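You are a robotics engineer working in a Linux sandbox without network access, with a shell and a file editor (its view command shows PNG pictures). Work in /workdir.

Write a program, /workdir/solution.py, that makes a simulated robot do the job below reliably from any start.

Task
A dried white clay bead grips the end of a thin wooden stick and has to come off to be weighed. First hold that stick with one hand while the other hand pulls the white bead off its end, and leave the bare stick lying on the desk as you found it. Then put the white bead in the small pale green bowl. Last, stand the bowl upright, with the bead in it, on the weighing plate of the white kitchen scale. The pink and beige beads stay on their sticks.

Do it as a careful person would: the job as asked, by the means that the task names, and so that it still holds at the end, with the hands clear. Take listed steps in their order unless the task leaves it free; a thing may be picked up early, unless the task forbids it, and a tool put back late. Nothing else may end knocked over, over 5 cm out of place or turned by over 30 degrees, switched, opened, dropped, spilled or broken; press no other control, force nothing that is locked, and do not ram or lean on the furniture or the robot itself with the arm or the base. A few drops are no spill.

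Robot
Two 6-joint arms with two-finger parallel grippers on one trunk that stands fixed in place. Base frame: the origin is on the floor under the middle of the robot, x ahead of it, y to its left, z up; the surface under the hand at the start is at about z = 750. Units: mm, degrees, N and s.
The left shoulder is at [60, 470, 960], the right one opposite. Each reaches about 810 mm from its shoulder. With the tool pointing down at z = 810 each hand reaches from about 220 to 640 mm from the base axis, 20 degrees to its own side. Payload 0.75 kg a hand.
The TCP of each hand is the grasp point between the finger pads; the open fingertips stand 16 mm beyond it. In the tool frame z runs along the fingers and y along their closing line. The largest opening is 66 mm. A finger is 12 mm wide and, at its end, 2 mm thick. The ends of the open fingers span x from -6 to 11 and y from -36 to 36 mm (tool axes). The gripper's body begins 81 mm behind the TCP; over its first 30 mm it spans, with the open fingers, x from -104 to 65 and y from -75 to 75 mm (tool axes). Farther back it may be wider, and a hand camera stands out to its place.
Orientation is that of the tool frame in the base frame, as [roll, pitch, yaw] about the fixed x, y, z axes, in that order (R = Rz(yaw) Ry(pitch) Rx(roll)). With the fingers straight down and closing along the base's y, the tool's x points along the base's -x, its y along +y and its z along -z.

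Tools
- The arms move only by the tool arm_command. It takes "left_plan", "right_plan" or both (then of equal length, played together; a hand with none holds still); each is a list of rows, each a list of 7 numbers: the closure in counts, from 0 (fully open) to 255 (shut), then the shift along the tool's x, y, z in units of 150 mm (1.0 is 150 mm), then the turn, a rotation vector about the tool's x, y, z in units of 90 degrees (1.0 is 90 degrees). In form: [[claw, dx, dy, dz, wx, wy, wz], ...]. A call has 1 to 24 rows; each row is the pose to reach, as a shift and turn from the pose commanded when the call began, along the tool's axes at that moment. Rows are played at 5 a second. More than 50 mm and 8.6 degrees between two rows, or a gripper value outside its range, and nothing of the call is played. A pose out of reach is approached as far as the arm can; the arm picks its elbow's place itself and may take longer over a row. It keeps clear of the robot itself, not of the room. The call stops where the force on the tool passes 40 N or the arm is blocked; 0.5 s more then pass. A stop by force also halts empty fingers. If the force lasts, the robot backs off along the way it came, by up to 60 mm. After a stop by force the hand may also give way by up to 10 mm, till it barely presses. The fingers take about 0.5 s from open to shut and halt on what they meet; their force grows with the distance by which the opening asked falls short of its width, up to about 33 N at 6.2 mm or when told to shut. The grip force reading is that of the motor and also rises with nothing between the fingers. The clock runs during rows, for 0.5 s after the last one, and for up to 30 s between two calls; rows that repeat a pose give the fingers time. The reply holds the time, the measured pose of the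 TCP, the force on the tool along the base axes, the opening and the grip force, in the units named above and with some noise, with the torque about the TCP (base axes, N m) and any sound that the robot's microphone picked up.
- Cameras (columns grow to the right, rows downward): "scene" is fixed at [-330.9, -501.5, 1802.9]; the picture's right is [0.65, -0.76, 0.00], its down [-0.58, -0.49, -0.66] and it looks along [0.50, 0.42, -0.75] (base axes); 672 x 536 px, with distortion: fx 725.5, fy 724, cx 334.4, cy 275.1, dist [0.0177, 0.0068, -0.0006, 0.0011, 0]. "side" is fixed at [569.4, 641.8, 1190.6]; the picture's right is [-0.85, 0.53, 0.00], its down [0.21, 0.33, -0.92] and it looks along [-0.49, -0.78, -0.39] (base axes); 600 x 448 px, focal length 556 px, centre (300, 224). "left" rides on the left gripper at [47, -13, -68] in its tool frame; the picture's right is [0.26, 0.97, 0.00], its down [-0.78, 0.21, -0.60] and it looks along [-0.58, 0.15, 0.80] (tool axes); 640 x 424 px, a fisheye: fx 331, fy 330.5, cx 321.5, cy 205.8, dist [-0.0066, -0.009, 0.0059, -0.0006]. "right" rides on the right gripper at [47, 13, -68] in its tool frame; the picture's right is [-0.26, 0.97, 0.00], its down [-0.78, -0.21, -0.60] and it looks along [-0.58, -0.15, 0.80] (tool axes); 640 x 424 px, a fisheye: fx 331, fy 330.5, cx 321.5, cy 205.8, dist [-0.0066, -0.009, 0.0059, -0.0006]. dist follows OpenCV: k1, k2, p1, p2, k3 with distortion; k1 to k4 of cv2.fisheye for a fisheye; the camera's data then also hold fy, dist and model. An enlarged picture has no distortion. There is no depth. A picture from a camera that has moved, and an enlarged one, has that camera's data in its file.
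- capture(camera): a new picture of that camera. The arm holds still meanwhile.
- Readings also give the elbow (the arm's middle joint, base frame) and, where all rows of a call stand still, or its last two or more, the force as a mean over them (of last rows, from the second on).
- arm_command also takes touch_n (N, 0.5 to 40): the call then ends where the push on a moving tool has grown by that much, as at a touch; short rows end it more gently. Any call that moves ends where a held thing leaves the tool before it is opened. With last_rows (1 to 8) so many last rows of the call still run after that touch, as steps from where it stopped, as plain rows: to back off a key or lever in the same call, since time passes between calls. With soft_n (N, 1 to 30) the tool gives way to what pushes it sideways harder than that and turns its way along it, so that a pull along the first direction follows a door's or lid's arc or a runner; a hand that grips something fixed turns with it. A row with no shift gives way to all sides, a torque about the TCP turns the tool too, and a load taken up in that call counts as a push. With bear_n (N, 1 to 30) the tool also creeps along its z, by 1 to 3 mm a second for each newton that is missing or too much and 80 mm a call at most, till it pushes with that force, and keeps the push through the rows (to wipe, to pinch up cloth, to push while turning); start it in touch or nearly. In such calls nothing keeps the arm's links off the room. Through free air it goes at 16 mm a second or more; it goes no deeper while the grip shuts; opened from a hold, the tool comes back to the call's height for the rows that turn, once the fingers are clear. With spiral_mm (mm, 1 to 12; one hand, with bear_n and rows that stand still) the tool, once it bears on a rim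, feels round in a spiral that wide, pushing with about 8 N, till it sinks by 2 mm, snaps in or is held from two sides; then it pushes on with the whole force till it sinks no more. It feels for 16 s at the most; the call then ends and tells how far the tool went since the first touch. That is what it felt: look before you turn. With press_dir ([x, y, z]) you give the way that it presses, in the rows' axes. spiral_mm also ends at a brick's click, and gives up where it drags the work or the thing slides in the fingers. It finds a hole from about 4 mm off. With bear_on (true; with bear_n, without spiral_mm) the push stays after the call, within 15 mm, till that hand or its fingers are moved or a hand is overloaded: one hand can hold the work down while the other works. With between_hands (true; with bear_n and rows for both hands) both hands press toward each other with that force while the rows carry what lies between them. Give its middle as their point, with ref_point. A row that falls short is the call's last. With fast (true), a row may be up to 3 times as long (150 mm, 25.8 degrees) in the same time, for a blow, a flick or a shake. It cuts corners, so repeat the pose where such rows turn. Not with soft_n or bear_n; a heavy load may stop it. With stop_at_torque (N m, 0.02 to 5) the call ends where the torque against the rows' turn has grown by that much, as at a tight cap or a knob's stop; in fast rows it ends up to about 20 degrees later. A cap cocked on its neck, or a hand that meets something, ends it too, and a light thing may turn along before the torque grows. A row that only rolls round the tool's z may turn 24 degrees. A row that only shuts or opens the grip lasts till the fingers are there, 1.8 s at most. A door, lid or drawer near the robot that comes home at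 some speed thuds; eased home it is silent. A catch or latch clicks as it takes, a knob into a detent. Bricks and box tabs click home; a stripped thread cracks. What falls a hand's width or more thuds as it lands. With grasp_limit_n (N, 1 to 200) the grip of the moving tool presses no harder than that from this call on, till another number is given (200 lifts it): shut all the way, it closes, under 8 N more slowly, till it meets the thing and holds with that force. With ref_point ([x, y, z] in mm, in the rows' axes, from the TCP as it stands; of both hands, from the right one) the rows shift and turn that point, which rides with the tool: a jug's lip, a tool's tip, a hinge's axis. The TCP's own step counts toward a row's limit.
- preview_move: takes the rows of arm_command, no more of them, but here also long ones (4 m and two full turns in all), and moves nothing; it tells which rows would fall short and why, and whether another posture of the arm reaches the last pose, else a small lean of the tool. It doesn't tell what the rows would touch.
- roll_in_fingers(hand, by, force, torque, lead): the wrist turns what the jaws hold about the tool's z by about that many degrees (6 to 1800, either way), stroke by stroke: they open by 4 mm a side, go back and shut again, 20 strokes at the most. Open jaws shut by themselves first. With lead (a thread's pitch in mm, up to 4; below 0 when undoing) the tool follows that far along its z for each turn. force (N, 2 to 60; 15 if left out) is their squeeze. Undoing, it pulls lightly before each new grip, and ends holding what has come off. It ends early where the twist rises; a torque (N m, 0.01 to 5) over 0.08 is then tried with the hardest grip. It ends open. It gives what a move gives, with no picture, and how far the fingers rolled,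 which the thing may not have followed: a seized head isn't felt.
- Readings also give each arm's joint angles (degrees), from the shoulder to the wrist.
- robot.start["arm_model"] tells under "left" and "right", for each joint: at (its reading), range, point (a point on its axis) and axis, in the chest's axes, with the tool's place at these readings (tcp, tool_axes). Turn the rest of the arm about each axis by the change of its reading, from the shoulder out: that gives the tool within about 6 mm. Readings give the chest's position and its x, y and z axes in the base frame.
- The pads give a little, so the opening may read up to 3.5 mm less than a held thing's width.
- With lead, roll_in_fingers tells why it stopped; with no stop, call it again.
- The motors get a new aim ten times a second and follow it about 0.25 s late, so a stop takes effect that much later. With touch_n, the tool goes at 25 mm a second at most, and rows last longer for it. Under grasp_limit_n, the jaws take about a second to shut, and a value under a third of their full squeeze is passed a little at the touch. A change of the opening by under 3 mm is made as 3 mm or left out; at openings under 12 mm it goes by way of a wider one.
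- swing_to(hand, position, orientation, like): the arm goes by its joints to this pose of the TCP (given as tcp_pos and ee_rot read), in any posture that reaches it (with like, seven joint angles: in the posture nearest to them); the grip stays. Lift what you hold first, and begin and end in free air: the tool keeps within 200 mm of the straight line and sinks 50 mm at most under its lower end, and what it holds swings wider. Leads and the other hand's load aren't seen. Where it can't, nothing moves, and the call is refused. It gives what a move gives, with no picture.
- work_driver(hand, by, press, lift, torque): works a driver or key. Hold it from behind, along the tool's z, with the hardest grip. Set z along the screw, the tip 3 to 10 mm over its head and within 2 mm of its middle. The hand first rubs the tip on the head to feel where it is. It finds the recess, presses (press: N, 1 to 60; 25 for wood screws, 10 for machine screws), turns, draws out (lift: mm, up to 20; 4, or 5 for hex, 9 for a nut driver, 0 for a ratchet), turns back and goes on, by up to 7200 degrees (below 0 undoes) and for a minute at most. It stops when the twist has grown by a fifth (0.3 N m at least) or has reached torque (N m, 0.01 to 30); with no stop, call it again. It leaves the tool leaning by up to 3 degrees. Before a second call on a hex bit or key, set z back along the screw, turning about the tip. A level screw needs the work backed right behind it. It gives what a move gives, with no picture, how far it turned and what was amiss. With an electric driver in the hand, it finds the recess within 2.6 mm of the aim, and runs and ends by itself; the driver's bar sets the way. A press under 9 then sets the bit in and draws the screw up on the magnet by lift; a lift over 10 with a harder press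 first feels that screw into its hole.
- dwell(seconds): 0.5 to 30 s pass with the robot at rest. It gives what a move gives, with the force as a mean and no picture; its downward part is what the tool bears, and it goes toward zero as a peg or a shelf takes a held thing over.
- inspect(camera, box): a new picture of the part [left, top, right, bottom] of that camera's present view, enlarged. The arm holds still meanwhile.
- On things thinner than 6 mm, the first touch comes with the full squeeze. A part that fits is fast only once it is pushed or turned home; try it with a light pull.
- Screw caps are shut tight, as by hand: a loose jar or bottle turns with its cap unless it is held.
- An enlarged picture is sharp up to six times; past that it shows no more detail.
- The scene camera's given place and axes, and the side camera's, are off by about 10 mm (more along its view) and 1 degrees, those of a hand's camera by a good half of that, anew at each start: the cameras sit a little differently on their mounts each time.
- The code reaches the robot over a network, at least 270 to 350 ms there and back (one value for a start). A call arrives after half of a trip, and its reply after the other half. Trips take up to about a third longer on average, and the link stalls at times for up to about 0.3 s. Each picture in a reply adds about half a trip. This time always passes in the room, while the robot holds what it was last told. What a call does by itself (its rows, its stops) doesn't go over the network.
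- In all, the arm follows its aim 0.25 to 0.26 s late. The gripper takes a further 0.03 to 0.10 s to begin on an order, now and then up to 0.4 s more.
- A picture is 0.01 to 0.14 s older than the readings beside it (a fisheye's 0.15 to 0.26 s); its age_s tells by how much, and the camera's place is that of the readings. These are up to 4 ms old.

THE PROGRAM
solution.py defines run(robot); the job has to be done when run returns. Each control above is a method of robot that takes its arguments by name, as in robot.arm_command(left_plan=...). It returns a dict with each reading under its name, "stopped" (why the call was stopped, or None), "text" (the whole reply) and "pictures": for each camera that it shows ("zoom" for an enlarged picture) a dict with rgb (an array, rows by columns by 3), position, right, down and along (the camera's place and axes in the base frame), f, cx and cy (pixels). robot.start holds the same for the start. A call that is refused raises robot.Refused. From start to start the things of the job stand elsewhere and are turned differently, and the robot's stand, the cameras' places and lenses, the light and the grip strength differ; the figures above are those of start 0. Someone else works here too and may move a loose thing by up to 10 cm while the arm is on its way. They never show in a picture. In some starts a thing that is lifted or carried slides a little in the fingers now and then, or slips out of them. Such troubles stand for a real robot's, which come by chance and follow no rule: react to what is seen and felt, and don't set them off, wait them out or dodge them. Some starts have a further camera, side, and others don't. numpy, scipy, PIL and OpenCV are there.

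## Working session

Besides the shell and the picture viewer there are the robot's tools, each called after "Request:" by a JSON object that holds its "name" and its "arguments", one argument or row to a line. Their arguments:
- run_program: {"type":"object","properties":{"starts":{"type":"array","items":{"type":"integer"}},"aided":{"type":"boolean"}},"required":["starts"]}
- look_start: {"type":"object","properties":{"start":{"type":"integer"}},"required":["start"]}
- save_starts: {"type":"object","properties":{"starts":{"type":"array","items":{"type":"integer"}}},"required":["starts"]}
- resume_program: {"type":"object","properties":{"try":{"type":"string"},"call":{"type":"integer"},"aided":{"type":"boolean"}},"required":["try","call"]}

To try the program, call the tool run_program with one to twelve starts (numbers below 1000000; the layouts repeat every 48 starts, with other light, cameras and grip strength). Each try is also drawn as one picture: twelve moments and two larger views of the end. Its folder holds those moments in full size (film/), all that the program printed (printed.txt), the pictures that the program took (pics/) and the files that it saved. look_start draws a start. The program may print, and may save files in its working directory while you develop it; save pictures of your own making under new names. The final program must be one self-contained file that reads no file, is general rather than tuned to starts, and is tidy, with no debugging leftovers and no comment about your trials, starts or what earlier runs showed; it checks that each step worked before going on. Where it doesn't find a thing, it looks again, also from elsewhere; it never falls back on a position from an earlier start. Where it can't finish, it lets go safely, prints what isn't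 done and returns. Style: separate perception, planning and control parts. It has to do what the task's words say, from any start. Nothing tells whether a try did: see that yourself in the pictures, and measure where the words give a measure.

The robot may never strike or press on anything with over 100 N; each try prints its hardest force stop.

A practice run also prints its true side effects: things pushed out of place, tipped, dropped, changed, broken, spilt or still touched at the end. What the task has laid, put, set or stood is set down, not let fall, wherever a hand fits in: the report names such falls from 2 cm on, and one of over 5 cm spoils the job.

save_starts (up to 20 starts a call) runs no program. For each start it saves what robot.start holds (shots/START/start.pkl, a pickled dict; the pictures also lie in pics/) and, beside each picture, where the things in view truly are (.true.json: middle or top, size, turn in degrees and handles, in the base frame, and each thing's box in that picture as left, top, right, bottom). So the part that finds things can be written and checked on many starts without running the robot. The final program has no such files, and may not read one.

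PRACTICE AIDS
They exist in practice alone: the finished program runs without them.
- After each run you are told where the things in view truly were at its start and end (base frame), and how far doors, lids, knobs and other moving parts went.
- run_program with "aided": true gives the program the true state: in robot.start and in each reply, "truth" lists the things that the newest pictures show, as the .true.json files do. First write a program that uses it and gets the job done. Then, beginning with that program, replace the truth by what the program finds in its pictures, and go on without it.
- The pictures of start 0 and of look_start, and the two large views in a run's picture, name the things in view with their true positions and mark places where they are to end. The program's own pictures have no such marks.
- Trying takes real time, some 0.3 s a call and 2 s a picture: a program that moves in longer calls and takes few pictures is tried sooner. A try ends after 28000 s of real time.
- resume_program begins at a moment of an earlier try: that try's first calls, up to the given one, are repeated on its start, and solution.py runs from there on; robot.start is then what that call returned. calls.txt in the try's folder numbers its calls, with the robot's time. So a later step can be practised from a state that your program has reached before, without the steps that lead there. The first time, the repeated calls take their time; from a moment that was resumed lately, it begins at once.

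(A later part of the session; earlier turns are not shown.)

View /tmp/ends040.png

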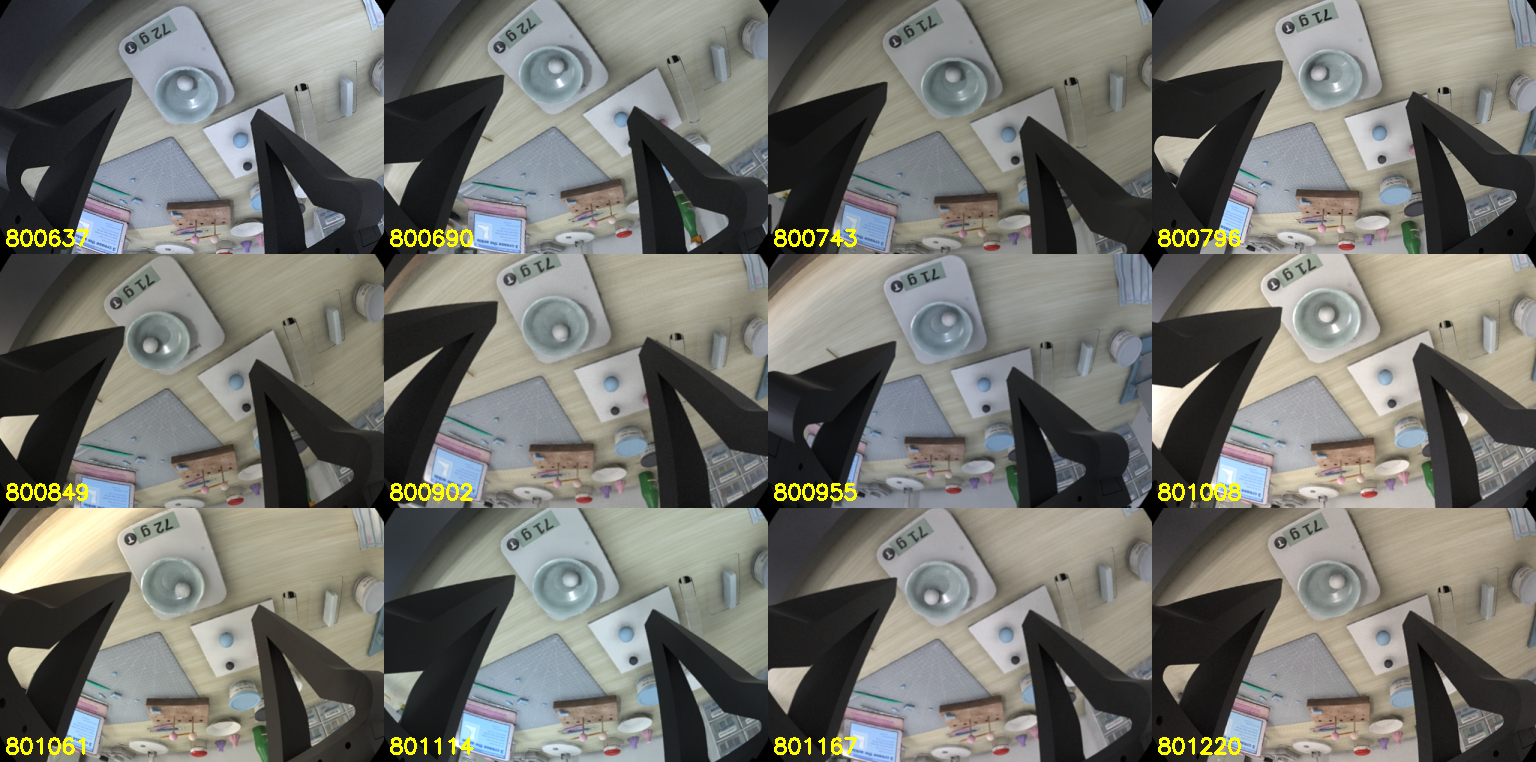

